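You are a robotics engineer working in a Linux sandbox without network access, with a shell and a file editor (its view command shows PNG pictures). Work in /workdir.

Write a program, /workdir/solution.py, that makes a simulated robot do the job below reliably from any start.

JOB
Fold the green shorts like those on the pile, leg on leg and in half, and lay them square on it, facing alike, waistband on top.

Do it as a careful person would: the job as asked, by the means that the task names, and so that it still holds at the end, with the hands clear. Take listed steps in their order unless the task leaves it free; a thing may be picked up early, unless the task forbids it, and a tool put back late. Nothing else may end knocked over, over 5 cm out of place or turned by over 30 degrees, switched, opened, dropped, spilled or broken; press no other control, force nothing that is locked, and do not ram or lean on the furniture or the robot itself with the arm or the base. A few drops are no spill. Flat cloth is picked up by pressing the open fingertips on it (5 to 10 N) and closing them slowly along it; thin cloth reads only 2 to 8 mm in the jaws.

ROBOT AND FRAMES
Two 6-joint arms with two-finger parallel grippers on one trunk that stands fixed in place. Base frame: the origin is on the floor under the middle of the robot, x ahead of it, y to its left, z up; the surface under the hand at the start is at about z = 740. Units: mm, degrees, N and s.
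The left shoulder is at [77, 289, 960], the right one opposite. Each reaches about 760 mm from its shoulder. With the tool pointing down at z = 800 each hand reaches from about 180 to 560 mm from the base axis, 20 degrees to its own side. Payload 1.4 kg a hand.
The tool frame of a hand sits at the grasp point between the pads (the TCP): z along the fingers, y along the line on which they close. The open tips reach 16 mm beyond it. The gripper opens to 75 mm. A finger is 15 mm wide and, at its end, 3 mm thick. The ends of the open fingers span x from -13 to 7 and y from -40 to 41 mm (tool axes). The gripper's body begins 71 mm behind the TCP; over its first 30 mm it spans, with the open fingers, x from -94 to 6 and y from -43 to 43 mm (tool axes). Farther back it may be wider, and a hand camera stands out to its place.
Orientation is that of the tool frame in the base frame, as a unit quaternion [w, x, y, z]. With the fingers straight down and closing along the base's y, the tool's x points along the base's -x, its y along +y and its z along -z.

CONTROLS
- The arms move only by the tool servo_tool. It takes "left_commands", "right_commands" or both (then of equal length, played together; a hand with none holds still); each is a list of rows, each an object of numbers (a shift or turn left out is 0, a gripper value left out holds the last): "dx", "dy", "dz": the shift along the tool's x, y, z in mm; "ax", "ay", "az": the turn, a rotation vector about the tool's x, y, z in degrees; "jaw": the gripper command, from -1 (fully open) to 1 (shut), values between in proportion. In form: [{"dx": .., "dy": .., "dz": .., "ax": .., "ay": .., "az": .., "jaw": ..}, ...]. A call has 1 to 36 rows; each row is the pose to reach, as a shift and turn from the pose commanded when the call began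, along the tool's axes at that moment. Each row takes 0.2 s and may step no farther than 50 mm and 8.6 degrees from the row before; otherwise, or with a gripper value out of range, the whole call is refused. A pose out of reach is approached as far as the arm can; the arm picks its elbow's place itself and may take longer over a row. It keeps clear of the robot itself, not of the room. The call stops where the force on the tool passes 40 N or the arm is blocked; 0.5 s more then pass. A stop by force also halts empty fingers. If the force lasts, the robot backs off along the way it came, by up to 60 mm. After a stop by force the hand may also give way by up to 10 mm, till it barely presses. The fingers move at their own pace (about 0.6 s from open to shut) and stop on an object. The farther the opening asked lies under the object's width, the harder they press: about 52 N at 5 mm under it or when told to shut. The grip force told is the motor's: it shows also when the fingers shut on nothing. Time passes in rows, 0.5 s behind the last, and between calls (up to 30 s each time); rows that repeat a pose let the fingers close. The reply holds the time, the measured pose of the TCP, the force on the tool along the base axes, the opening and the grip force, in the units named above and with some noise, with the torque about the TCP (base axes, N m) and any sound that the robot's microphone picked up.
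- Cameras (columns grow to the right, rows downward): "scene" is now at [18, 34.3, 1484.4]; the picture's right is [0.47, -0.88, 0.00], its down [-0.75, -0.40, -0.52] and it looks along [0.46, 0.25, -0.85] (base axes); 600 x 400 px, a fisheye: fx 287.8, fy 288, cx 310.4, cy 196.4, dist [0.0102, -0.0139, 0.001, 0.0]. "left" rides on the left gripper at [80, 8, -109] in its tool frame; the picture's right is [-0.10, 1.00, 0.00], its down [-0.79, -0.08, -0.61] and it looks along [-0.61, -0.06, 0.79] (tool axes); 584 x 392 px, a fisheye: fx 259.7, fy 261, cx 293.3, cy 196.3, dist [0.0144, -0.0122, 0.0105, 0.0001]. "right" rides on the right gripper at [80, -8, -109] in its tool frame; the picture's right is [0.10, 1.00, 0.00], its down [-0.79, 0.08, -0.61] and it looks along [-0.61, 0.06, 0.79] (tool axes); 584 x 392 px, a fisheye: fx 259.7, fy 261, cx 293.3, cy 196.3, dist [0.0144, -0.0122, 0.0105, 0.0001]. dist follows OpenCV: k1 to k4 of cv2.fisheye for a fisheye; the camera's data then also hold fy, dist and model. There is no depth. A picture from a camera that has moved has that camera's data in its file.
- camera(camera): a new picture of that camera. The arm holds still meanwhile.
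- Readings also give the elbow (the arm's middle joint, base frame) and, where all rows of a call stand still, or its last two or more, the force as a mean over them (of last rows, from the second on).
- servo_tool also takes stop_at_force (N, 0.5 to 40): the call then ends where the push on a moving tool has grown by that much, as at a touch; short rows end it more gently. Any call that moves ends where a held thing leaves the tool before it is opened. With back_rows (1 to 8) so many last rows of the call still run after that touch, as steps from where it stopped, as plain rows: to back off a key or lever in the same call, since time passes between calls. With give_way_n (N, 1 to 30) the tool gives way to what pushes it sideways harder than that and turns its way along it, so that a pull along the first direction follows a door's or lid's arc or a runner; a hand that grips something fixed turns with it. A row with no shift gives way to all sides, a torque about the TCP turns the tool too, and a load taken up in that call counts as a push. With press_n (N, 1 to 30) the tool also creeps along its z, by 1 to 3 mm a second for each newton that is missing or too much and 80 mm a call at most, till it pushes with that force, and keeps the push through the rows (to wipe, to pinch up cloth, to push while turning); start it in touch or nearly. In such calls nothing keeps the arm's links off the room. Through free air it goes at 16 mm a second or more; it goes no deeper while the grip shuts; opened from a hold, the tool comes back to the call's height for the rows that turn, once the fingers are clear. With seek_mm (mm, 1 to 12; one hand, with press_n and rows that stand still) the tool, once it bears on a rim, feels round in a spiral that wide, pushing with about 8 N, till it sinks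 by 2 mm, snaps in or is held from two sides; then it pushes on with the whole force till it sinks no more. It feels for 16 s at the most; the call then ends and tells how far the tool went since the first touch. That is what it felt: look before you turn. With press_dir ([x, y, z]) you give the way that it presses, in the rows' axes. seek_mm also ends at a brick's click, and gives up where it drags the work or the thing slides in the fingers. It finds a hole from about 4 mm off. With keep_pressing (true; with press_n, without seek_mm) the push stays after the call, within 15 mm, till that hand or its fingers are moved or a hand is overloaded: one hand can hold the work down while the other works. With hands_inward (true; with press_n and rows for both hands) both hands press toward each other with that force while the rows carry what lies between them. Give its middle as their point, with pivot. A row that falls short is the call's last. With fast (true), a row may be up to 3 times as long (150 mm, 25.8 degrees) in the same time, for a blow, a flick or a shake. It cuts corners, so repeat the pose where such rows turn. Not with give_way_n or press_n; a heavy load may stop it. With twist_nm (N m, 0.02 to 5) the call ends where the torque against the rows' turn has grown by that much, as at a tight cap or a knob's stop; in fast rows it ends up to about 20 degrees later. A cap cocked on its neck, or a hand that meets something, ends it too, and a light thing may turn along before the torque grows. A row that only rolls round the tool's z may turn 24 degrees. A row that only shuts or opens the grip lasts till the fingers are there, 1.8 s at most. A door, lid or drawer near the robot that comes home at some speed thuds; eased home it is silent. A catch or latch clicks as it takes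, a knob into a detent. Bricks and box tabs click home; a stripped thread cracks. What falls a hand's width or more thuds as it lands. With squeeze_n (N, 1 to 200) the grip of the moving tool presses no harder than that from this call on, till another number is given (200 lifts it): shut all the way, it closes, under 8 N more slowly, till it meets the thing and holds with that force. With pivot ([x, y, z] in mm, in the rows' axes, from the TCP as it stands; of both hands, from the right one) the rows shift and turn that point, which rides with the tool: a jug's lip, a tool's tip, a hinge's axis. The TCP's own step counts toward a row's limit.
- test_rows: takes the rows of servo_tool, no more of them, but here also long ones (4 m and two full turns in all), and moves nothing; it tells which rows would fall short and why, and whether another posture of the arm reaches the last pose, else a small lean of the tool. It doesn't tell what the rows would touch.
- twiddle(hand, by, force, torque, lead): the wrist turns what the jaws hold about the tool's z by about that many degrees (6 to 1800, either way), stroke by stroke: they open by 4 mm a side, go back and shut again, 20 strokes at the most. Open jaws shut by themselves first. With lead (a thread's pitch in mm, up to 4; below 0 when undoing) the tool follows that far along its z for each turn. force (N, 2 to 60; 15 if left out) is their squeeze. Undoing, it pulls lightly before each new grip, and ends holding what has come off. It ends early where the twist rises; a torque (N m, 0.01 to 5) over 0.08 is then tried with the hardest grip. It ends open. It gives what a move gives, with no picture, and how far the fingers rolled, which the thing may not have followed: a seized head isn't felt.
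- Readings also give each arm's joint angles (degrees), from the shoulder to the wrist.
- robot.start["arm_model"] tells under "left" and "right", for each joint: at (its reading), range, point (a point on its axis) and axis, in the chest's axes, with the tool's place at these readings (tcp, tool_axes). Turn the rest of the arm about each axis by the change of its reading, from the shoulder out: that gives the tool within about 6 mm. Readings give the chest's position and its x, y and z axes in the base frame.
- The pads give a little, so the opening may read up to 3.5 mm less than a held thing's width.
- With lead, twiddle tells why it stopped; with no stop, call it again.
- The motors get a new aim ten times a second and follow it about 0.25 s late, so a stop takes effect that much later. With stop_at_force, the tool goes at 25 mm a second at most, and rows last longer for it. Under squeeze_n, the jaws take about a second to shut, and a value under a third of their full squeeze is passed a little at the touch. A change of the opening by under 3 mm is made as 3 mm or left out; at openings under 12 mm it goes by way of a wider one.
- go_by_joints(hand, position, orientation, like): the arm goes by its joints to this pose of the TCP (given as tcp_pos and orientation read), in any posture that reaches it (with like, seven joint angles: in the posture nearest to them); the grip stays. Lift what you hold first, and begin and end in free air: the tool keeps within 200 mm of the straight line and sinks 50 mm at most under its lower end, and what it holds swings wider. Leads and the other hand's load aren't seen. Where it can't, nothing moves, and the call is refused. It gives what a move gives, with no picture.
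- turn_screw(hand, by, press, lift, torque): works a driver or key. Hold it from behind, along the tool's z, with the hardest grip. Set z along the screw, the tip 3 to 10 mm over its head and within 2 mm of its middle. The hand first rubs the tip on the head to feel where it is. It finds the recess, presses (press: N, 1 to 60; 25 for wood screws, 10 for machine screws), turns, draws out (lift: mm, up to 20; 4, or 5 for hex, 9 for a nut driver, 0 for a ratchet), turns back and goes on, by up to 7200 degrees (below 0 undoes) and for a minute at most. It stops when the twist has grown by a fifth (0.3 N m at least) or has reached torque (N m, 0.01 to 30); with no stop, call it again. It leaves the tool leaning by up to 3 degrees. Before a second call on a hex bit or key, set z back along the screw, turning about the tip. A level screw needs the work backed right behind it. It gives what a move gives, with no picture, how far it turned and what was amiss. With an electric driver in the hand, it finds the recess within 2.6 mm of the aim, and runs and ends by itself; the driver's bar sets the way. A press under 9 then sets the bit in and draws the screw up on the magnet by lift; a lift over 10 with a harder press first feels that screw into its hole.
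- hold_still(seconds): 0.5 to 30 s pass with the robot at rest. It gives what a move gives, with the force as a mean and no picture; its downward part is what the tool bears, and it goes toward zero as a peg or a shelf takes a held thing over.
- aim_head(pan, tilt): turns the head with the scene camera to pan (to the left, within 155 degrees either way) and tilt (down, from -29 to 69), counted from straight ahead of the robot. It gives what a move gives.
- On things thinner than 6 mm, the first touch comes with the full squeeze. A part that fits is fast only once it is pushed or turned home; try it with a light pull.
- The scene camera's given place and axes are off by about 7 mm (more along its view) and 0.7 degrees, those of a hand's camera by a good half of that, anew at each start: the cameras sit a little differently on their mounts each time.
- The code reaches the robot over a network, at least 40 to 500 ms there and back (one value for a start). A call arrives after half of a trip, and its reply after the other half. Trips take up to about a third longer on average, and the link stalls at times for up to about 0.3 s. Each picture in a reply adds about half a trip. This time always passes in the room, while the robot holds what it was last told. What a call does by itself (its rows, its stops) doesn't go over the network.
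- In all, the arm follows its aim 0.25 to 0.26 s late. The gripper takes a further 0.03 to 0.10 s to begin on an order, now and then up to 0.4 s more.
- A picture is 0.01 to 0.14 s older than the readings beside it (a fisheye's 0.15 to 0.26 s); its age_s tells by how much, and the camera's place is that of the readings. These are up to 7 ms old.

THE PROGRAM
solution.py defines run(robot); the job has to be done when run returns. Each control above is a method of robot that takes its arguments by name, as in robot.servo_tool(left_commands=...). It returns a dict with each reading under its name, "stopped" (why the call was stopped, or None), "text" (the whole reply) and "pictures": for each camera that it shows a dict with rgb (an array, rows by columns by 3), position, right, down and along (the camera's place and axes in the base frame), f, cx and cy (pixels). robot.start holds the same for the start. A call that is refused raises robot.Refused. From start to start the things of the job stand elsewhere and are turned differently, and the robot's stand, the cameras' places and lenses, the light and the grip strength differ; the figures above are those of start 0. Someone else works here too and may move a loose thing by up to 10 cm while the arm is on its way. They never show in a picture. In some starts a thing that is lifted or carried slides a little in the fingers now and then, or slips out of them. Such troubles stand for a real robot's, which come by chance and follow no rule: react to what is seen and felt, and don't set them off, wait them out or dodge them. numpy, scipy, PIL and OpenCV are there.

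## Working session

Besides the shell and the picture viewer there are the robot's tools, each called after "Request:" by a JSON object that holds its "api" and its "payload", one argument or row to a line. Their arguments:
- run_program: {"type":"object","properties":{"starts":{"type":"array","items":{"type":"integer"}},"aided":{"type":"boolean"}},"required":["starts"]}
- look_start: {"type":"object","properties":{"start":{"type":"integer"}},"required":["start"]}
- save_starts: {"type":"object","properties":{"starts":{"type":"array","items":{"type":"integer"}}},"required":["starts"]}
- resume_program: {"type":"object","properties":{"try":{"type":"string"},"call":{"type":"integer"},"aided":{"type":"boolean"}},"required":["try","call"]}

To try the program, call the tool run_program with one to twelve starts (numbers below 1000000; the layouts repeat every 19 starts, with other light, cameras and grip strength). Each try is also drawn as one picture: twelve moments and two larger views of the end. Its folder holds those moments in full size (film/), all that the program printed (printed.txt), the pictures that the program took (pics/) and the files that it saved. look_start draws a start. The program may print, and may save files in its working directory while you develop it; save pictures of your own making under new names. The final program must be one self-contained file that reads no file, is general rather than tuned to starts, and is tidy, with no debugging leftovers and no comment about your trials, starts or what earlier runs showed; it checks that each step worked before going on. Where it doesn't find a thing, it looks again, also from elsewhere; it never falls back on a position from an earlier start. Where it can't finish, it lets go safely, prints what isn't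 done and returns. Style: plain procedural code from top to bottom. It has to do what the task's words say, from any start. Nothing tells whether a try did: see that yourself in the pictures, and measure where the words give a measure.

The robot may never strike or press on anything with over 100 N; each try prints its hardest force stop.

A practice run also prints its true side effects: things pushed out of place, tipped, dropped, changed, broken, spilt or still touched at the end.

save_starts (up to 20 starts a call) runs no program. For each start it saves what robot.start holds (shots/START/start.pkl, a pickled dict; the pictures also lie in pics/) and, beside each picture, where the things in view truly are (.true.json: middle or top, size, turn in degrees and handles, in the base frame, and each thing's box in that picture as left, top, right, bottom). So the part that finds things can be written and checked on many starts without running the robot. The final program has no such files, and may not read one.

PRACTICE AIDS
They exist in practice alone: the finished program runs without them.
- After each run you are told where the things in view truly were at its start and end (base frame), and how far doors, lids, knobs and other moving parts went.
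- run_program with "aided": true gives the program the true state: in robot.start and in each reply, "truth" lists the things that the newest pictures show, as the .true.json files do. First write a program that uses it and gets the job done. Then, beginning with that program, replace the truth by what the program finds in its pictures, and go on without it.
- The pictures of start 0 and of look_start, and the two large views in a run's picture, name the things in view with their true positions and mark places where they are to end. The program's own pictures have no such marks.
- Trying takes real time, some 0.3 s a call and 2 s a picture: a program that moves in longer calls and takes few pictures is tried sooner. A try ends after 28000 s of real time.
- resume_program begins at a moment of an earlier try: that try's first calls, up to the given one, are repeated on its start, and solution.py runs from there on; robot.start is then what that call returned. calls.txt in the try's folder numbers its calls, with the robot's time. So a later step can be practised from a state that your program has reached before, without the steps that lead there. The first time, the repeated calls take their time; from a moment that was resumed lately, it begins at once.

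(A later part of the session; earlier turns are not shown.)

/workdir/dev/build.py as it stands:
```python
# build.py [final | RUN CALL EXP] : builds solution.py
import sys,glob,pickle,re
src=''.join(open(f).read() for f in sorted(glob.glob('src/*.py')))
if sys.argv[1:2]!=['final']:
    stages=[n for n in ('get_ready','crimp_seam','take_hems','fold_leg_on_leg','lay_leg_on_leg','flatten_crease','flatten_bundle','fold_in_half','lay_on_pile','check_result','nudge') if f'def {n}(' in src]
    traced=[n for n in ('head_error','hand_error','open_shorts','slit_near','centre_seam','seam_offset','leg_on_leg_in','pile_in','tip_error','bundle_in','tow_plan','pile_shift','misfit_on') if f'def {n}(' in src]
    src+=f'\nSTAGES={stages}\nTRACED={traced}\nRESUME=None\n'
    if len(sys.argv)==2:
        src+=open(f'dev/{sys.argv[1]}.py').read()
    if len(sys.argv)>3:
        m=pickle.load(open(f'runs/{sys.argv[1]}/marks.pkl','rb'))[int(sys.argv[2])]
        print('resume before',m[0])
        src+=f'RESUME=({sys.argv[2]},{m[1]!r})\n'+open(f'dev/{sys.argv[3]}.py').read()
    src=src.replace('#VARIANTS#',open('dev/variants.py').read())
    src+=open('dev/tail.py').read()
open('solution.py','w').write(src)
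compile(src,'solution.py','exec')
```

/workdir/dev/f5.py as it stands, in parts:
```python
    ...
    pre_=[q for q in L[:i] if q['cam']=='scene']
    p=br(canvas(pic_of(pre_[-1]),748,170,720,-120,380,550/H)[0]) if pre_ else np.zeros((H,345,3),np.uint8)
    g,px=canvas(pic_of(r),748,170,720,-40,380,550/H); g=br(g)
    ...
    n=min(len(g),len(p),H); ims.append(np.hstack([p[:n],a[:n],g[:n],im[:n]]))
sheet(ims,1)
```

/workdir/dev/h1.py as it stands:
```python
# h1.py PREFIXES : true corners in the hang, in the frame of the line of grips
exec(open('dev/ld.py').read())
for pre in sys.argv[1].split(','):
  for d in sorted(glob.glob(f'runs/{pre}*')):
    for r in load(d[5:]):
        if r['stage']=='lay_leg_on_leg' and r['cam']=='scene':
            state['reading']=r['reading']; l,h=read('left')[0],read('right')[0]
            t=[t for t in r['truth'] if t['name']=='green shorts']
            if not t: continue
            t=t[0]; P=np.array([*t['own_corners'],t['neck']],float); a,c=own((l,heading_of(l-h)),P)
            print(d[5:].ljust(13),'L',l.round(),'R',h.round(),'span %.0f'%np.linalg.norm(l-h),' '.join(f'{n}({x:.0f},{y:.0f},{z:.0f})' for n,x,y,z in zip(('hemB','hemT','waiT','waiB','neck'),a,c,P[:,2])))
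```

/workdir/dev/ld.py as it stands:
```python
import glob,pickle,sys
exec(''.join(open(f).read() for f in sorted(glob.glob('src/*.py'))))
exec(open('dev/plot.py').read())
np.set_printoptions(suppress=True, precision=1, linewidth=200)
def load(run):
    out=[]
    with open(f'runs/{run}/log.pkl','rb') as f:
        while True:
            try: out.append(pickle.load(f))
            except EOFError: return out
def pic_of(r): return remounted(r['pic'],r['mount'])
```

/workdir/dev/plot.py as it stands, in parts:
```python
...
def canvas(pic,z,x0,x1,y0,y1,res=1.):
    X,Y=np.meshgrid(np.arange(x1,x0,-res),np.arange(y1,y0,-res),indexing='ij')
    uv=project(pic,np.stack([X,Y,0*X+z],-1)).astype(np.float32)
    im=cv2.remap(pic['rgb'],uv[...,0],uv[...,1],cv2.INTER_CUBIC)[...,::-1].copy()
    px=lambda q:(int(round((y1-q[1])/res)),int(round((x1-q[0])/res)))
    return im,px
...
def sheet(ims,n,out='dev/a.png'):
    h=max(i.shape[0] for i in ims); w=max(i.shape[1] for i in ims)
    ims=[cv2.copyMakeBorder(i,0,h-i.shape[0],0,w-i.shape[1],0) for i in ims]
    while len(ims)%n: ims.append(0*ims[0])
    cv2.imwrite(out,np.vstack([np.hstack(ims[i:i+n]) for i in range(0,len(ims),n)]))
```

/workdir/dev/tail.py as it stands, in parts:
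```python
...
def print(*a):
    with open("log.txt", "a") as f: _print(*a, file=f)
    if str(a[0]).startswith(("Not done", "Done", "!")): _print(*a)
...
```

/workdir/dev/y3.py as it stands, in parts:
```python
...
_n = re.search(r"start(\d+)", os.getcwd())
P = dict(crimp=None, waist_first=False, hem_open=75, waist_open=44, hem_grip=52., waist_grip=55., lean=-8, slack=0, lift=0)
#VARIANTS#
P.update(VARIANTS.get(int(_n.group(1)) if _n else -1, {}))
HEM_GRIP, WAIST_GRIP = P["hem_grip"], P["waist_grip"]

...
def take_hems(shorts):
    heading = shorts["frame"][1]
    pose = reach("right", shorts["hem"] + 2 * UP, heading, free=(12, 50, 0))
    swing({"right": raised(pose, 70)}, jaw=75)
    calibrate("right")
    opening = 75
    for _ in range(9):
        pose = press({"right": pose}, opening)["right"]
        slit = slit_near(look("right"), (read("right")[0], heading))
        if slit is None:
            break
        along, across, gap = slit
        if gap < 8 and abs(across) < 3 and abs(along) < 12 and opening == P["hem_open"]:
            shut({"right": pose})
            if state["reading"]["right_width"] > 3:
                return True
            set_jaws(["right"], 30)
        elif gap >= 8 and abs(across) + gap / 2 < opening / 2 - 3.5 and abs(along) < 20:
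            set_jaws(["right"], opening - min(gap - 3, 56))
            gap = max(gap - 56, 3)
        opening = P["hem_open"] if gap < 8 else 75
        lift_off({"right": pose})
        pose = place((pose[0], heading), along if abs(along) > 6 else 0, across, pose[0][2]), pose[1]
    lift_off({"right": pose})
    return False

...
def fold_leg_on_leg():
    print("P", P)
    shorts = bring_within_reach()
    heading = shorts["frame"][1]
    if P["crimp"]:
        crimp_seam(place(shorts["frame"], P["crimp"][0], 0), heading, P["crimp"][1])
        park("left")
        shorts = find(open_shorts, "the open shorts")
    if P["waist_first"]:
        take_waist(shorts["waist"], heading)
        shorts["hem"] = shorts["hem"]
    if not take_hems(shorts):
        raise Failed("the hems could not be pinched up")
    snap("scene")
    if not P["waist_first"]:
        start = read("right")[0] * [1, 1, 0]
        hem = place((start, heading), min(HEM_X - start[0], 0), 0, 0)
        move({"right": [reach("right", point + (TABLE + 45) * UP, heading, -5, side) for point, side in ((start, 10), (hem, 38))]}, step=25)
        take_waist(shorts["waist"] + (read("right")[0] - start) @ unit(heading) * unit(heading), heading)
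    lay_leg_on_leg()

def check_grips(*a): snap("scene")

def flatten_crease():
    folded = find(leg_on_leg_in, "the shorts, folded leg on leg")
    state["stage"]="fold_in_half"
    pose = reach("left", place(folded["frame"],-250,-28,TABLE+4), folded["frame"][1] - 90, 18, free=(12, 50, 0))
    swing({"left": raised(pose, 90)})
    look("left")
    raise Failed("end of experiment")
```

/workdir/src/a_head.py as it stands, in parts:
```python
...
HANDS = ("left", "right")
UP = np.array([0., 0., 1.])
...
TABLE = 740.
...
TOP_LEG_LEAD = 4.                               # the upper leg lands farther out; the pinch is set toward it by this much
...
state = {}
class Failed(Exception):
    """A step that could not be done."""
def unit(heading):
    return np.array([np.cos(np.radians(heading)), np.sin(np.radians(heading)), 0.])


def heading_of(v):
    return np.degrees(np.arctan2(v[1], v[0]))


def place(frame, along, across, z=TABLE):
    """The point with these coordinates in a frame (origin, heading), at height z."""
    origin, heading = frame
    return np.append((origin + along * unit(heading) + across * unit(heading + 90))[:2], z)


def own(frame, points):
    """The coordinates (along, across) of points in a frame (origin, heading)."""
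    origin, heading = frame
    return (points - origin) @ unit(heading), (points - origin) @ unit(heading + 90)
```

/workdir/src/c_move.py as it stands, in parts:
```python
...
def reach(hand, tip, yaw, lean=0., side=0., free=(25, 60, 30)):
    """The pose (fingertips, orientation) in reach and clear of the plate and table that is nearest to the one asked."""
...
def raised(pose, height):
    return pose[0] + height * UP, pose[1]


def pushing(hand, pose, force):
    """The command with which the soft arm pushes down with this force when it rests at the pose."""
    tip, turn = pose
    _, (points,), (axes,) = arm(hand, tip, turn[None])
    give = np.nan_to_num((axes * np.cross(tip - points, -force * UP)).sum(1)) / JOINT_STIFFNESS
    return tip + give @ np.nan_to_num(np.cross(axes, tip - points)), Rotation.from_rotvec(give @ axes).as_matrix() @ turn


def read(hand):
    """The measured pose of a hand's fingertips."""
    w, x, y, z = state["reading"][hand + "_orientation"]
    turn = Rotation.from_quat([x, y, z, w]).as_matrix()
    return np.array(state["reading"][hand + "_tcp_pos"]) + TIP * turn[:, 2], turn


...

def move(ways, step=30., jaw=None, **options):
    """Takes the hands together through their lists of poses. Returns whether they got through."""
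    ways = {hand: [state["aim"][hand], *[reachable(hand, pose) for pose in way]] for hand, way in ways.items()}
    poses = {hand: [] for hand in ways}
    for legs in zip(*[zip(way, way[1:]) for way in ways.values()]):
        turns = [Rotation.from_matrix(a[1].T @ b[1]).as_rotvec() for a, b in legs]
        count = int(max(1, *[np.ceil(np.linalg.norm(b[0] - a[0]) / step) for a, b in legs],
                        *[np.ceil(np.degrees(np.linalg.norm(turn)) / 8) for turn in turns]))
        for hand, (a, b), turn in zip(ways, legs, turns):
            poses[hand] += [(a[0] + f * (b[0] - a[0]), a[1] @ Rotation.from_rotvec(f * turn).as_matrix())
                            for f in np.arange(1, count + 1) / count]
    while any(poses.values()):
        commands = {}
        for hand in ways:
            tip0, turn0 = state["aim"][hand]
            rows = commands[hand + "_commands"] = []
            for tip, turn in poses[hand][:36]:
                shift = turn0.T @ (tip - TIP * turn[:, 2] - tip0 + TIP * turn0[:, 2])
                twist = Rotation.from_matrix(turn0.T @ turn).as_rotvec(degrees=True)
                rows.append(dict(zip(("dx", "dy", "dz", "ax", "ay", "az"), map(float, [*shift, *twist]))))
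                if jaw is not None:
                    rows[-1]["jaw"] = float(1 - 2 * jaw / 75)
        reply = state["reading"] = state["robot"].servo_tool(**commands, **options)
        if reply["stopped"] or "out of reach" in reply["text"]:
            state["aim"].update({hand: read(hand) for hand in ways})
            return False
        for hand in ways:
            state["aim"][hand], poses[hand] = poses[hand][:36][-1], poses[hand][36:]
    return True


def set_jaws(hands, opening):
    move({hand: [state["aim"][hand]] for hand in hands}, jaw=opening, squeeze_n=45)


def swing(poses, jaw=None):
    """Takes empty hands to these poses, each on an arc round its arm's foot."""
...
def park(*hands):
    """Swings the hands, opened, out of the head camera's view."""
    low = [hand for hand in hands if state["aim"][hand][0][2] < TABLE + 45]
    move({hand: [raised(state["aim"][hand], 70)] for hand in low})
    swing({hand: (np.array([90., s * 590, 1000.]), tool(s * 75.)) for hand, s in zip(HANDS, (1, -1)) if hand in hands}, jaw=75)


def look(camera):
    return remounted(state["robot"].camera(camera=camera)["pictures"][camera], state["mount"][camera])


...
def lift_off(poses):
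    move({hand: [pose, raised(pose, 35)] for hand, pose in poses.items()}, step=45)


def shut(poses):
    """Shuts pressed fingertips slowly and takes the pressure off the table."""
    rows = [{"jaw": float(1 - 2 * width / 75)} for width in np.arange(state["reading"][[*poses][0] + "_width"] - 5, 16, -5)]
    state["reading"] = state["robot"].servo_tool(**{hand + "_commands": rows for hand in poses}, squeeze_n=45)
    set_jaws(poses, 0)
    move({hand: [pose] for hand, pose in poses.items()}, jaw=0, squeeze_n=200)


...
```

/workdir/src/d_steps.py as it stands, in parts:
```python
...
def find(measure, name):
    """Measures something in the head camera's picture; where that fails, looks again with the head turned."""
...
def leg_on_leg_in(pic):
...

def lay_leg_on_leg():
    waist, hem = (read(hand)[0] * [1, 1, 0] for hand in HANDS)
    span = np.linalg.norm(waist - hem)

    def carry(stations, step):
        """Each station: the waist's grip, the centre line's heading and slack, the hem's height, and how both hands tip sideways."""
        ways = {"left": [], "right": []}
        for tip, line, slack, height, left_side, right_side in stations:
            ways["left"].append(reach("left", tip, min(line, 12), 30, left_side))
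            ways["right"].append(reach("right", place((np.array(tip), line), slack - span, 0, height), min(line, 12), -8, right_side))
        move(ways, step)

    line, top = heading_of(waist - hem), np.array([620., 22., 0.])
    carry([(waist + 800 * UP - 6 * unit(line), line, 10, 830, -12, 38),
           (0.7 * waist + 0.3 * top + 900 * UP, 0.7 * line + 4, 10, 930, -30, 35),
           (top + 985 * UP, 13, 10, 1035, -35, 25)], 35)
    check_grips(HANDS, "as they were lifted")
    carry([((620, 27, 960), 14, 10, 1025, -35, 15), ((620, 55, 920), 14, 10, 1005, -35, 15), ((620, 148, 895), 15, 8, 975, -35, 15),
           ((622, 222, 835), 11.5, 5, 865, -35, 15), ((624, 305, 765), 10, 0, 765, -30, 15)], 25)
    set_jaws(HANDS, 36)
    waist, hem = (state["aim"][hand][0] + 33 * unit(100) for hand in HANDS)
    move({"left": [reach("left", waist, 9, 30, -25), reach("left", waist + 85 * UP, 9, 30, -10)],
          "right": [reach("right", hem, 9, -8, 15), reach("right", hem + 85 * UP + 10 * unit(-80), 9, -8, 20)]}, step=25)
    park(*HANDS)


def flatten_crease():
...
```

```bash
cd /workdir; python3 - <<'E'
s=open('src/c_move.py').read()
s=s.replace('''def move(ways, step=30., jaw=None, **options):''','''def send(rows, **options):
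    """Plays each hand's rows. Returns whether they got through; if not, the hands are commanded where they stand."""
    reply = state["reading"] = state["robot"].servo_tool(**{hand + "_commands": rows[hand] for hand in rows}, **options)
    if reply["stopped"] or "out of reach" in reply["text"]:
        state["aim"].update({hand: read(hand) for hand in rows})
        return False
    return True


def move(ways, step=30., jaw=None, **options):''')
s=s.replace('''            rows = commands[hand + "_commands"] = []''','''            rows = commands[hand] = []''')
s=s.replace('''        reply = state["reading"] = state["robot"].servo_tool(**commands, **options)
        if reply["stopped"] or "out of reach" in reply["text"]:
            state["aim"].update({hand: read(hand) for hand in ways})
            return False
''','''        if not send(commands, **options):
            return False
''')
s=s.replace('''    state["reading"] = state["robot"].servo_tool(**{hand + "_commands": rows for hand in poses}, squeeze_n=45)
    set_jaws(poses, 0)
''','''    if rows and not send(dict.fromkeys(poses, rows), squeeze_n=45):
        move({hand: [pushing(hand, pose, 9)] for hand, pose in poses.items()}, step=15)
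    set_jaws(poses, 0)
''')
open('src/c_move.py','w').write(s)
s=open('dev/y3.py').read()
s=s.replace('slack=0, lift=0)','slack=0, lift=0, hem_lead=0, ramp=1, hem_up=45, lead=4)')
s=s.replace('HEM_GRIP, WAIST_GRIP = P["hem_grip"], P["waist_grip"]','HEM_GRIP, WAIST_GRIP, TOP_LEG_LEAD = P["hem_grip"], P["waist_grip"], P["lead"]')
s=s.replace('''        along, across, gap = slit
''','''        along, across, gap = slit
        across -= P["hem_lead"] * (gap < 8)
''')
s=s.replace('''            gap = max(gap - 56, 3)
''','''            gap = max(gap - 56, 3)
            across -= P["hem_lead"] * (gap < 8)
''')
s=s.replace('(TABLE + 45) * UP','(TABLE + P["hem_up"]) * UP')
s=s.replace('print("P", P)','print("V", VARIANTS.get(int(_n.group(1)), {}))')
s+='''
def lay_leg_on_leg():
    waist, hem = (read(hand)[0] * [1, 1, 0] for hand in HANDS)
    span = np.linalg.norm(waist - hem) - P["slack"]

    def carry(stations, step):
        ways = {"left": [], "right": []}
        for tip, line, slack, height, left_side, right_side in stations:
            ways["left"].append(reach("left", tip, min(line, 12), 30, left_side))
            ways["right"].append(reach("right", place((np.array(tip), line), slack - span, 0, height), min(line, 12), P["lean"], right_side))
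        move(ways, step)

    line, top = heading_of(waist - hem), np.array([620., 22., 0.] if not P["ramp"] else [604., -10., 0.])
    carry([(waist + 800 * UP - 6 * unit(line), line, 10, 830, -12, 38),
           (0.7 * waist + 0.3 * top + 900 * UP, 0.7 * line + 4 + 2 * P["ramp"], 10, 930, -30, 35),
           (top + 985 * UP, 13 + 5 * P["ramp"], 10, 1035, -35, 25)], 35)
    check_grips(HANDS, "as they were lifted")
    first = [((620, 27, 960), 14, 10, 1025, -35, 15), ((620, 55, 920), 14, 10, 1005, -35, 15)] if not P["ramp"] else [((604, -8, 962), 18, 10, 1020, -35, 15)]
    carry(first + [((620, 148, 895), 15, 8, 970, -35, 15),
           ((622, 222, 835), 11.5, 5, 865, -35, 15), ((624, 305, 765), 10, 0, 765, -30, 15)], 25)
    set_jaws(HANDS, 36)
    waist, hem = (state["aim"][hand][0] + 33 * unit(100) for hand in HANDS)
    move({"left": [reach("left", waist, 9, 30, -25), reach("left", waist + 85 * UP, 9, 30, -10)],
          "right": [reach("right", hem, 9, -8, 15), reach("right", hem + 85 * UP + 10 * unit(-80), 9, -8, 20)]}, step=25)
    park(*HANDS)
'''
open('dev/y3.py','w').write(s)
E
cat > dev/variants.py <<'E'
C = dict(crimp=(-170, 36))
VARIANTS = {13: dict(C), 32: dict(C, hem_open=60, hem_lead=5), 51: dict(crimp=(-200, 40), slack=6, hem_lead=6),
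            2: dict(C), 21: dict(C, hem_open=60, hem_lead=5), 40: dict(crimp=(-200, 40), slack=6, hem_lead=6)}
E
python3 dev/build.py y3
```

```text
(no output)
```

Request:
{"api": "run_program", "payload": {
  "starts": [13,32,51,2,21,40],
  "aided": true
}}

```text
start 13: the program crashed; ended at 7 s after 3 calls; force stops 0; side effects: none; picture: runs/081_start13/film.png
truly, at the start (base frame, mm): green shorts middle [456.0, 137.0, 743.0], its own corners (two of the hem, then the upper outer ends) [[204.0, 443.0, 746.0], [233.0, -190.0, 746.0], [706.0, -50.0, 747.0], [688.0, 342.0, 751.0]], the middle of its top edge [698.0, 148.0, 742.0], 100% lying open
truly, at the end (base frame, mm): green shorts middle [456.0, 137.0, 743.0], its own corners (two of the hem, then the upper outer ends) [[204.0, 443.0, 746.0], [233.0, -190.0, 746.0], [706.0, -50.0, 747.0], [688.0, 342.0, 751.0]], the middle of its top edge [698.0, 148.0, 742.0], 100% lying open; folded beige shorts middle [364.0, -491.0, 764.0], turned -112.0 degrees; folded blue shorts middle [370.0, -477.0, 748.0], turned -115.0 degrees
Traceback (most recent call last):
  File "solution.py", line 1055, in run
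    return _run(spy)
  File "solution.py", line 848, in run
    fold_leg_on_leg()
    ~~~~~~~~~~~~~~~^^
  File "solution.py", line 1042, in g
    r = f(*a, **k)
  File "solution.py", line 922, in fold_leg_on_leg
    print("V", VARIANTS.get(int(_n.group(1)), {}))
                                ^^^^^^^^
AttributeError: 'str' object has no attribute 'group'

start 32: the program crashed; ended at 7 s after 3 calls; force stops 0; side effects: none; picture: runs/081_start32/film.png
truly, at the start (base frame, mm): green shorts middle [456.0, 137.0, 743.0], its own corners (two of the hem, then the upper outer ends) [[204.0, 443.0, 746.0], [233.0, -190.0, 746.0], [706.0, -50.0, 747.0], [688.0, 342.0, 751.0]], the middle of its top edge [698.0, 148.0, 742.0], 100% lying open
truly, at the end (base frame, mm): green shorts middle [456.0, 137.0, 743.0], its own corners (two of the hem, then the upper outer ends) [[204.0, 443.0, 746.0], [233.0, -190.0, 746.0], [706.0, -50.0, 747.0], [688.0, 342.0, 751.0]], the middle of its top edge [698.0, 148.0, 742.0], 100% lying open; folded beige shorts middle [364.0, -491.0, 764.0], turned -112.0 degrees; folded blue shorts middle [370.0, -477.0, 748.0], turned -115.0 degrees
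Traceback (most recent call last):
  File "solution.py", line 1055, in run
    return _run(spy)
  File "solution.py", line 848, in run
    fold_leg_on_leg()
    ~~~~~~~~~~~~~~~^^
  File "solution.py", line 1042, in g
    r = f(*a, **k)
  File "solution.py", line 922, in fold_leg_on_leg
    print("V", VARIANTS.get(int(_n.group(1)), {}))
                                ^^^^^^^^
AttributeError: 'str' object has no attribute 'group'

start 51: the program crashed; ended at 8 s after 3 calls; force stops 0; side effects: none; picture: runs/081_start51/film.png
truly, at the start (base frame, mm): green shorts middle [456.0, 137.0, 743.0], its own corners (two of the hem, then the upper outer ends) [[204.0, 443.0, 746.0], [233.0, -191.0, 746.0], [706.0, -50.0, 747.0], [688.0, 342.0, 751.0]], the middle of its top edge [698.0, 148.0, 742.0], 100% lying open
truly, at the end (base frame, mm): green shorts middle [456.0, 137.0, 743.0], its own corners (two of the hem, then the upper outer ends) [[204.0, 443.0, 746.0], [233.0, -191.0, 746.0], [706.0, -50.0, 747.0], [688.0, 342.0, 751.0]], the middle of its top edge [698.0, 148.0, 742.0], 100% lying open; folded beige shorts middle [364.0, -492.0, 764.0], turned -112.0 degrees; folded blue shorts middle [370.0, -477.0, 748.0], turned -115.0 degrees
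Traceback (most recent call last):
  File "solution.py", line 1055, in run
    return _run(spy)
  File "solution.py", line 848, in run
    fold_leg_on_leg()
    ~~~~~~~~~~~~~~~^^
  File "solution.py", line 1042, in g
    r = f(*a, **k)
  File "solution.py", line 922, in fold_leg_on_leg
    print("V", VARIANTS.get(int(_n.group(1)), {}))
                                ^^^^^^^^
AttributeError: 'str' object has no attribute 'group'

start 2: the program crashed; ended at 7 s after 3 calls; force stops 0; side effects: none; picture: runs/081_start2/film.png
truly, at the start (base frame, mm): green shorts middle [458.0, 16.0, 743.0], its own corners (two of the hem, then the upper outer ends) [[170.0, 288.0, 746.0], [277.0, -337.0, 746.0], [729.0, -139.0, 747.0], [663.0, 248.0, 751.0]], the middle of its top edge [697.0, 56.0, 742.0], 100% lying open
truly, at the end (base frame, mm): green shorts middle [458.0, 16.0, 743.0], its own corners (two of the hem, then the upper outer ends) [[170.0, 288.0, 746.0], [277.0, -337.0, 746.0], [729.0, -139.0, 747.0], [663.0, 248.0, 751.0]], the middle of its top edge [697.0, 56.0, 742.0], 100% lying open; folded beige shorts middle [407.0, -653.0, 764.0], turned -92.0 degrees; folded blue shorts middle [399.0, -652.0, 748.0], turned -95.0 degrees
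Traceback (most recent call last):
  File "solution.py", line 1055, in run
    return _run(spy)
  File "solution.py", line 848, in run
    fold_leg_on_leg()
    ~~~~~~~~~~~~~~~^^
  File "solution.py", line 1042, in g
    r = f(*a, **k)
  File "solution.py", line 922, in fold_leg_on_leg
    print("V", VARIANTS.get(int(_n.group(1)), {}))
                                ^^^^^^^^
AttributeError: 'str' object has no attribute 'group'

start 21: the program crashed; ended at 7 s after 3 calls; force stops 0; side effects: none; picture: runs/081_start21/film.png
truly, at the start (base frame, mm): green shorts middle [458.0, 16.0, 743.0], its own corners (two of the hem, then the upper outer ends) [[170.0, 288.0, 746.0], [277.0, -337.0, 746.0], [730.0, -139.0, 747.0], [663.0, 248.0, 751.0]], the middle of its top edge [696.0, 57.0, 742.0], 100% lying open
truly, at the end (base frame, mm): green shorts middle [458.0, 16.0, 743.0], its own corners (two of the hem, then the upper outer ends) [[170.0, 288.0, 746.0], [277.0, -337.0, 746.0], [730.0, -139.0, 747.0], [663.0, 248.0, 751.0]], the middle of its top edge [696.0, 57.0, 742.0], 100% lying open; folded beige shorts middle [407.0, -653.0, 764.0], turned -92.0 degrees; folded blue shorts middle [399.0, -652.0, 748.0], turned -95.0 degrees
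Traceback (most recent call last):
  File "solution.py", line 1055, in run
    return _run(spy)
  File "solution.py", line 848, in run
    fold_leg_on_leg()
    ~~~~~~~~~~~~~~~^^
  File "solution.py", line 1042, in g
    r = f(*a, **k)
  File "solution.py", line 922, in fold_leg_on_leg
    print("V", VARIANTS.get(int(_n.group(1)), {}))
                                ^^^^^^^^
AttributeError: 'str' object has no attribute 'group'

start 40: the program crashed; ended at 7 s after 3 calls; force stops 0; side effects: none; picture: runs/081_start40/film.png
truly, at the start (base frame, mm): green shorts middle [458.0, 16.0, 743.0], its own corners (two of the hem, then the upper outer ends) [[170.0, 288.0, 746.0], [277.0, -337.0, 746.0], [729.0, -139.0, 747.0], [663.0, 248.0, 751.0]], the middle of its top edge [697.0, 56.0, 742.0], 100% lying open
truly, at the end (base frame, mm): green shorts middle [458.0, 16.0, 743.0], its own corners (two of the hem, then the upper outer ends) [[170.0, 288.0, 746.0], [277.0, -337.0, 746.0], [729.0, -139.0, 747.0], [663.0, 248.0, 751.0]], the middle of its top edge [697.0, 56.0, 742.0], 100% lying open; folded beige shorts middle [407.0, -653.0, 764.0], turned -92.0 degrees; folded blue shorts middle [399.0, -652.0, 748.0], turned -95.0 degrees
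Traceback (most recent call last):
  File "solution.py", line 1055, in run
    return _run(spy)
  File "solution.py", line 848, in run
    fold_leg_on_leg()
    ~~~~~~~~~~~~~~~^^
  File "solution.py", line 1042, in g
    r = f(*a, **k)
  File "solution.py", line 922, in fold_leg_on_leg
    print("V", VARIANTS.get(int(_n.group(1)), {}))
                                ^^^^^^^^
AttributeError: 'str' object has no attribute 'group'
```

```bash
cd /workdir; python3 dev/h1.py 081; grep -h "TEXT" runs/081*/log.txt | cut -c1-300; sed -i 's/^sheet(ims,1)/sheet(ims[:3],1)\nif len(ims)>3:\n    import shutil; shutil.copy("dev\/a.png","dev\/c.png"); sheet(ims[3:],1); shutil.copy("dev\/a.png","dev\/b.png"); shutil.copy("dev\/c.png","dev\/a.png")/' dev/f5.py; python3 dev/f5.py 081
```

```text
Traceback (most recent call last):
  File "/workdir/dev/f5.py", line 23, in <module>
    sheet(ims[:3],1)
    ~~~~~^^^^^^^^^^^
  File "<string>", line 11, in sheet
ValueError: max() iterable argument is empty
```

View /workdir/dev/a.png

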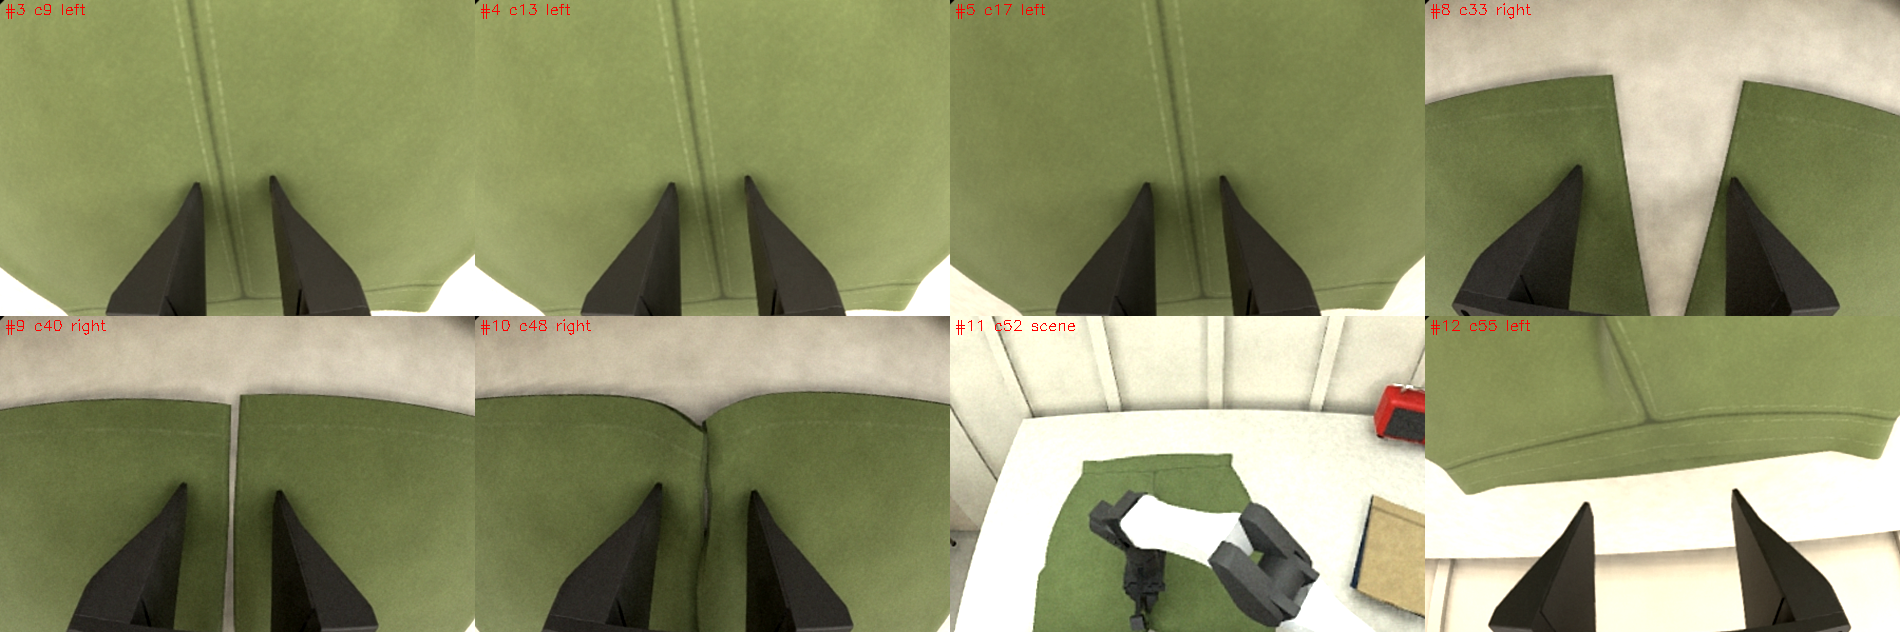

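View /workdir/dev/b.png

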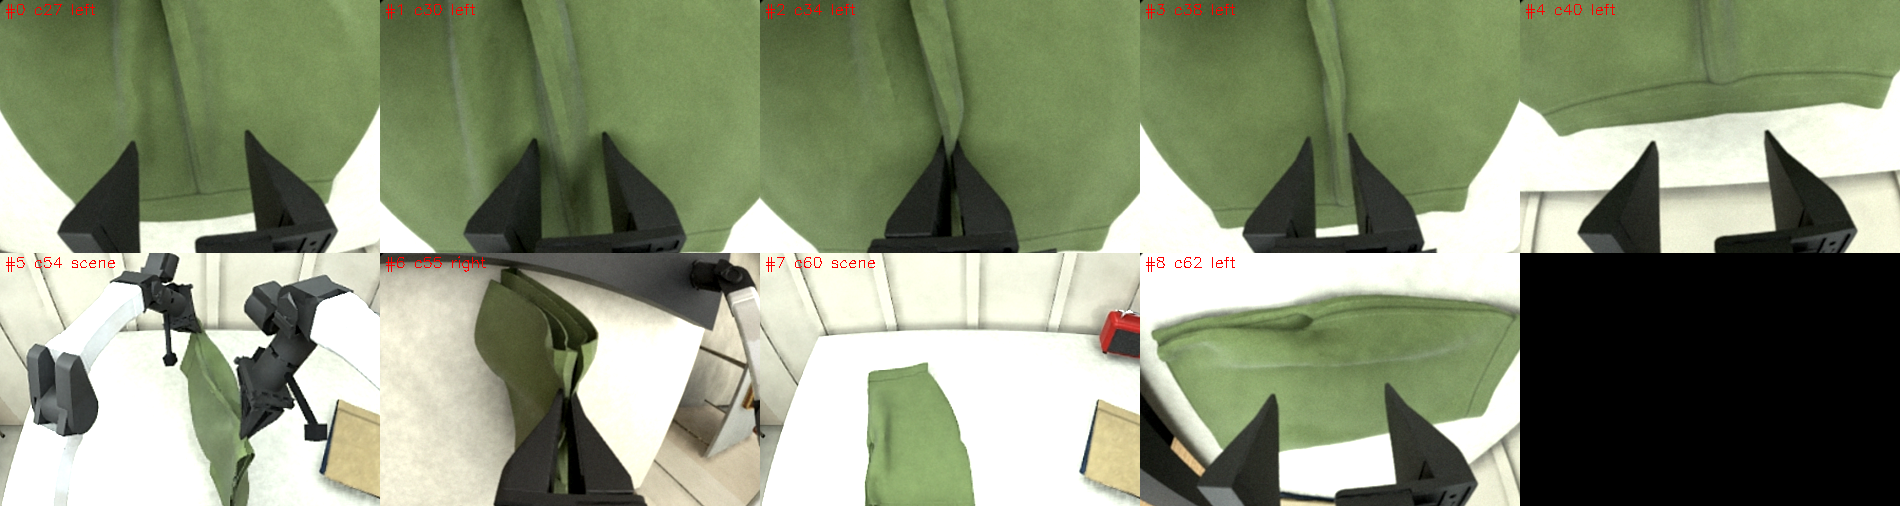

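```bash
cd /workdir; sed -i 's/\b_n\b/_START/g' dev/y3.py; python3 dev/build.py y3
```

```text
(no output)
```

Request:
{"api": "run_program", "payload": {
  "starts": [13,32,51,2,21,40],
  "aided": true
}}

```text
start 13: the program ran to its end; ended at 105 s after 64 calls; force stops 0; side effects: none; picture: runs/082_start13/film.png
truly, at the start (base frame, mm): green shorts middle [456.0, 137.0, 743.0], its own corners (two of the hem, then the upper outer ends) [[204.0, 443.0, 746.0], [233.0, -190.0, 746.0], [706.0, -50.0, 747.0], [688.0, 342.0, 751.0]], the middle of its top edge [698.0, 148.0, 742.0], 100% lying open
truly, at the end (base frame, mm): green shorts middle [460.0, 172.0, 746.0], its own corners (two of the hem, then the upper outer ends) [[226.0, 10.0, 741.0], [240.0, -20.0, 751.0], [708.0, 129.0, 754.0], [691.0, 143.0, 742.0]], the middle of its top edge [682.0, 322.0, 749.0], 52% lying open; folded beige shorts middle [364.0, -491.0, 764.0], turned -112.0 degrees; folded blue shorts middle [370.0, -477.0, 748.0], turned -115.0 degrees
Not done: end of experiment

start 32: the program ran to its end; ended at 89 s after 75 calls; force stops 0; side effects: none; picture: runs/082_start32/film.png
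truly, at the start (base frame, mm): green shorts middle [456.0, 137.0, 743.0], its own corners (two of the hem, then the upper outer ends) [[204.0, 443.0, 746.0], [233.0, -190.0, 746.0], [706.0, -50.0, 747.0], [688.0, 342.0, 751.0]], the middle of its top edge [698.0, 148.0, 742.0], 100% lying open
truly, at the end (base frame, mm): green shorts middle [446.0, 136.0, 743.0], its own corners (two of the hem, then the upper outer ends) [[177.0, 384.0, 744.0], [203.0, -131.0, 742.0], [690.0, -51.0, 745.0], [669.0, 342.0, 750.0]], the middle of its top edge [697.0, 148.0, 742.0], 95% lying open
Not done: the hems could not be pinched up

start 51: the program ran to its end; ended at 116 s after 62 calls; force stops 0; side effects: none; picture: runs/082_start51/film.png
truly, at the start (base frame, mm): green shorts middle [456.0, 137.0, 743.0], its own corners (two of the hem, then the upper outer ends) [[204.0, 443.0, 746.0], [233.0, -191.0, 746.0], [706.0, -50.0, 747.0], [688.0, 342.0, 751.0]], the middle of its top edge [698.0, 148.0, 742.0], 100% lying open
truly, at the end (base frame, mm): green shorts middle [454.0, 174.0, 745.0], its own corners (two of the hem, then the upper outer ends) [[219.0, 2.0, 742.0], [233.0, -14.0, 742.0], [700.0, 131.0, 762.0], [689.0, 143.0, 745.0]], the middle of its top edge [676.0, 324.0, 749.0], 51% lying open; folded beige shorts middle [364.0, -492.0, 764.0], turned -112.0 degrees; folded blue shorts middle [370.0, -477.0, 748.0], turned -115.0 degrees
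Not done: end of experiment

start 2: the program ran to its end; ended at 131 s after 76 calls; force stops 0; side effects: none; picture: runs/082_start2/film.png
truly, at the start (base frame, mm): green shorts middle [458.0, 16.0, 743.0], its own corners (two of the hem, then the upper outer ends) [[170.0, 288.0, 746.0], [277.0, -337.0, 746.0], [729.0, -139.0, 747.0], [663.0, 248.0, 751.0]], the middle of its top edge [697.0, 56.0, 742.0], 100% lying open
truly, at the end (base frame, mm): green shorts middle [454.0, 167.0, 746.0], its own corners (two of the hem, then the upper outer ends) [[227.0, -5.0, 741.0], [241.0, -31.0, 754.0], [703.0, 134.0, 755.0], [685.0, 145.0, 742.0]], the middle of its top edge [673.0, 326.0, 748.0], 52% lying open; folded beige shorts middle [407.0, -653.0, 764.0], turned -92.0 degrees; folded blue shorts middle [399.0, -652.0, 748.0], turned -95.0 degrees
Not done: end of experiment

start 21: the program ran to its end; ended at 113 s after 90 calls; force stops 0; side effects: none; picture: runs/082_start21/film.png
truly, at the start (base frame, mm): green shorts middle [458.0, 16.0, 743.0], its own corners (two of the hem, then the upper outer ends) [[170.0, 288.0, 746.0], [277.0, -337.0, 746.0], [730.0, -139.0, 747.0], [663.0, 248.0, 751.0]], the middle of its top edge [696.0, 57.0, 742.0], 100% lying open
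truly, at the end (base frame, mm): green shorts middle [453.0, 8.0, 743.0], its own corners (two of the hem, then the upper outer ends) [[153.0, 221.0, 743.0], [246.0, -283.0, 745.0], [719.0, -146.0, 745.0], [648.0, 240.0, 750.0]], the middle of its top edge [698.0, 51.0, 742.0], 95% lying open
Not done: the hems could not be pinched up

start 40: the program ran to its end; ended at 119 s after 61 calls; force stops 0; side effects: none; picture: runs/082_start40/film.png
truly, at the start (base frame, mm): green shorts middle [458.0, 16.0, 743.0], its own corners (two of the hem, then the upper outer ends) [[170.0, 288.0, 746.0], [277.0, -337.0, 746.0], [729.0, -139.0, 747.0], [663.0, 248.0, 751.0]], the middle of its top edge [697.0, 56.0, 742.0], 100% lying open
truly, at the end (base frame, mm): green shorts middle [456.0, 166.0, 746.0], its own corners (two of the hem, then the upper outer ends) [[228.0, 19.0, 741.0], [234.0, -20.0, 752.0], [698.0, 131.0, 762.0], [690.0, 143.0, 744.0]], the middle of its top edge [672.0, 323.0, 748.0], 49% lying open; folded beige shorts middle [407.0, -653.0, 764.0], turned -92.0 degrees; folded blue shorts middle [399.0, -652.0, 748.0], turned -95.0 degrees
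Not done: end of experiment
```

```bash
cd /workdir; python3 dev/h1.py 082; grep -H "TEXT" runs/082*/log.txt | cut -c1-300; python3 dev/f5.py 082
```

```text
082_start13   L [601.  -8. 988.] R [ 282. -112. 1025.] span 337 hemB(-443,-1,792) hemT(-430,-56,795) waiT(43,-48,818) waiB(39,20,811) neck(62,5,998)
082_start2    L [599.  -6. 957.] R [ 267. -119. 1024.] span 357 hemB(-455,28,785) hemT(-465,-17,792) waiT(16,-43,775) waiB(11,27,775) neck(57,-2,955)
082_start40   L [601.  -6. 961.] R [ 272. -117. 1026.] span 354 hemB(-443,69,786) hemT(-442,21,796) waiT(13,-46,780) waiB(16,28,776) neck(58,3,959)
082_start51   L [598. -10. 980.] R [ 276. -114. 1028.] span 342 hemB(-379,80,786) hemT(-395,43,784) waiT(38,-18,800) waiB(30,31,801) neck(65,9,985)
runs/082_start2/log.txt:  23 servo t=34.0 [17s] L [531  13 748] [ 8 17 -1] F=[ 1 -2  0] M=-0.01 w=19.7 g=0 stopped in row 3 (left hand): the held thing left the tool; the commanded pose is now the measured one TEXT stopped in row 3 (left hand): the held thing left the tool; the commanded pose is now
runs/082_start2/log.txt:  49 servo t=76.1 [27s] R [273  -5 746] [ 8 -3  2] F=[1 1 1] M=-0.01 w=18.4 g=0 stopped in row 11 (right hand): the held thing left the tool; the commanded pose is now the measured one TEXT stopped in row 11 (right hand): the held thing left the tool; the commanded pose is no
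runs/082_start21/log.txt:  42 servo t=62.2 [30s] R [282 -12 746] [10  0  2] F=[0 0 1] M=0.01 w=19.4 g=0 stopped in row 8 (right hand): the held thing left the tool; the commanded pose is now the measured one TEXT stopped in row 8 (right hand): the held thing left the tool; the commanded pose is now 
082_start13 W 297 L 482 h 6.0 (-481,-266) (-471,-297) (10,-198) (-5,-182) (5,-3) top 774.0 | ["V {'crimp': (-170, 36)}\n"]
082_start2 W 297 L 481 h 7.5 (-481,-271) (-470,-298) (9,-195) (-7,-182) (5,-1) top 766.0 | ["V {'crimp': (-170, 36)}\n"]
082_start40 W 287 L 481 h 8.0 (-482,-245) (-482,-284) (-1,-199) (-7,-186) (-0,-6) top 770.0 | ["V {'crimp': (-200, 40), 'slack': 6, 'hem_lead': 6}\n"]
082_start51 W 296 L 478 h 5.5 (-481,-277) (-469,-295) (10,-195) (0,-182) (5,-1) top 764.0 | ["V {'crimp': (-200, 40), 'slack': 6, 'hem_lead': 6}\n"]
```

```bash
cd /workdir; sed -i 's/H=380/H=300/; s/(285,H)/(225,H)/; s/(740,H)/(584,H)/; s/np.zeros((H,345,3)/np.zeros((H,273,3)/; s/^sheet(ims\[:3\],1)/sheet(ims[:6],1)/; /^if len(ims)>3/,$d' dev/f5.py; python3 dev/f5.py 082 >/dev/null; sed -n '/===== take_hems/,$p' runs/082_start32/log.txt | grep -v "TRUTH"| grep -E "slit|g=[1-9]" | cut -c1-120
```

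```text
      slit_near [4.6, 6.2, 48.8]
  36 servo t=47.3 [16s] R [271 126 744] [ 1 -5 -1] F=[ 2  3 10] M=0.07 w=27.8 g=1  
      slit_near [1.4, 1.9, 1.8]
      slit_near [1.3, 4.4, 2.1]
  45 servo t=56.6 [26s] R [273 127 744] [ 1 -5  0] F=[ 0 -1 11] M=0.01 w=18.9 g=3  
  46 servo t=58.3 [15s] R [274 126 744] [ 2 -5 -1] F=[0 1 7] M=0.05 w=2.3 g=60  
  47 servo t=59.3 [9s] R [272 127 746] [ 2 -5  0] F=[1 0 3] M=0.05 w=2.3 g=60  
      slit_near [-1.6, 0.0, 0.0]
      slit_near [-3.5, 0.0, 0.0]
      slit_near [-3.9, 0.0, 0.0]
      slit_near [-5.5, 0.0, 0.0]
      slit_near [-4.6, 0.0, 0.0]
      slit_near [-5.7, 0.0, 0.0]
```

View /workdir/dev/a.png

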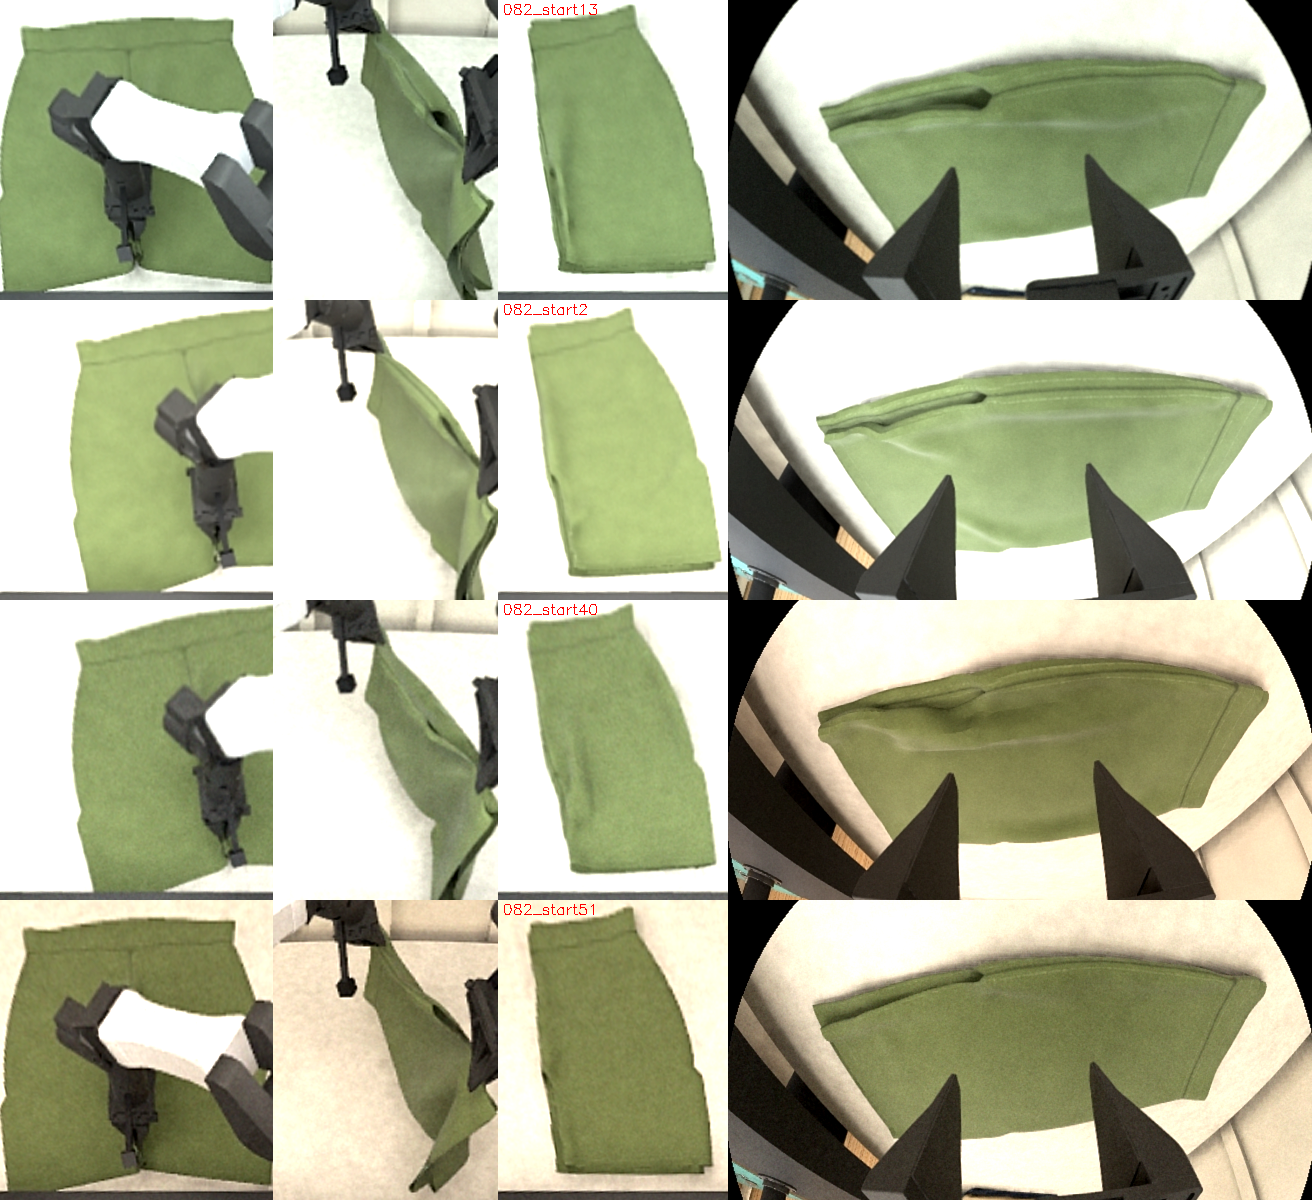

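```bash
cd /workdir; python3 - <<'E'
s=open('dev/y3.py').read()
a=s.index('    first = ['); b=s.index('    set_jaws(HANDS, 36)')
s=s[:a]+'''    carry([((604, -8, 932), 18, 10, 992, -35, 15), ((610, 80, 892), 16, 9, 942, -35, 15), ((616, 153, 860), 14, 8, 900, -35, 15),
           ((620, 203, 835), 12.5, 6, 865, -35, 15), ((623, 275, 790), 11, 3, 805, -35, 15), ((624, 305, 765), 10, 0, 765, -30, 15)], 25)
'''+s[b:]
a=s.index('def flatten_crease'); b=s.index('def lay_leg_on_leg')
s=s[:a]+'''def peek(folded):
    state["stage"]="fold_in_half"
    pose = reach("left", place(folded["frame"],-250,-28,TABLE+4), folded["frame"][1] - 90, 18, free=(12, 50, 0))
    swing({"left": raised(pose, 90)})
    look("left")
    state["stage"]="flatten_crease"

def flatten_crease():
    folded = find(leg_on_leg_in, "the shorts, folded leg on leg")
    peek(folded)
    frame = folded["frame"]
    for along, inside, pull in P["pull"]:
        start, end = (reach("left", place(frame, along, c, TABLE + 3), frame[1] - 90, free=(40, 45, 0)) for c in (-inside, pull - inside))
        swing({"left": raised(start, 60)}, jaw=P["pull_jaw"])
        move({"left": [raised(start, 20), pushing("left", start, 5), pushing("left", end, 5)]}, step=15)
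        lift_off({"left": (read("left")[0], end[1])})
    park("left")
    folded = find(leg_on_leg_in, "the shorts, folded leg on leg")
    peek(folded)
    raise Failed("end of experiment")

'''+s[b:]
s=s.replace('lead=4)','lead=4, pull=[(-265, 12, 35)], pull_jaw=30)')
open('dev/y3.py','w').write(s)
s=open('dev/f5.py').read()
open('dev/f5.py','w').write('''# f5.py PREFIXES : the hang, fold 1 as laid, and after flattening
exec(open('dev/ld.py').read())
ims=[]
for pre in sys.argv[1].split(','):
  for d in sorted(glob.glob(f'runs/{pre}*')):
    L=load(d[5:]); br=lambda im:np.clip((im-15.)*1.6,0,255).astype(np.uint8)
    S=[r for r in L if r['stage']=='flatten_crease' and r['cam']=='scene']; V=[r for r in L if r['stage']=='fold_in_half' and r['cam']=='left']
    if not S: continue
    H=290; row=[]
    for r in [r for r in L if r['stage']=='lay_leg_on_leg' and r['cam']=='scene'][:1]:
        row.append(br(cv2.resize(r['pic']['rgb'][90:290,260:410,::-1],(218,H),interpolation=cv2.INTER_CUBIC)))
    print(d[5:],*[l.strip() for l in open(d+'/log.txt') if l.startswith('V ')])
    for r,v in zip((S[0],S[-1]),V+V):
        g,px=canvas(pic_of(r),748,170,720,-40,400,550/H); g=br(g)
        cv2.putText(g,d[5:],(4,14),0,0.5,(0,0,255),1)
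        f=leg_on_leg_in(pic_of(r)); t=[t for t in r['truth'] if t['name']=='green shorts'][0]
        P=np.array([*t['own_corners'],t['neck']],float); Q=np.array(own(f['frame'],P)).T
        print(f"     W {f['width']:.0f} L {f['length']:.0f} h {f['frame'][1]}",' '.join(f'({x:.0f},{c:.0f})' for x,c in Q),'diag',np.linalg.norm((P[:2]-P[4])[:,:2],axis=1).round(),'top',t['top_z'])
        row+=[g,br(cv2.resize(v['pic']['rgb'][:300,:,::-1],(564,H),interpolation=cv2.INTER_CUBIC))]
    n=min(map(len,row)); ims.append(np.hstack([x[:n] for x in row]))
sheet(ims,1)
''')
E
cat > dev/variants.py <<'E'
C = dict(crimp=(-170, 36))
VARIANTS = {13: dict(C), 51: dict(crimp=(-200, 40), slack=6, pull=[(-330, 22, 30), (-230, 5, 30)]),
            2: dict(C, pull=[(-330, 22, 30), (-230, 5, 30)]), 40: dict(crimp=(-200, 40), slack=6)}
E
python3 dev/build.py y3
```

```text
(no output)
```

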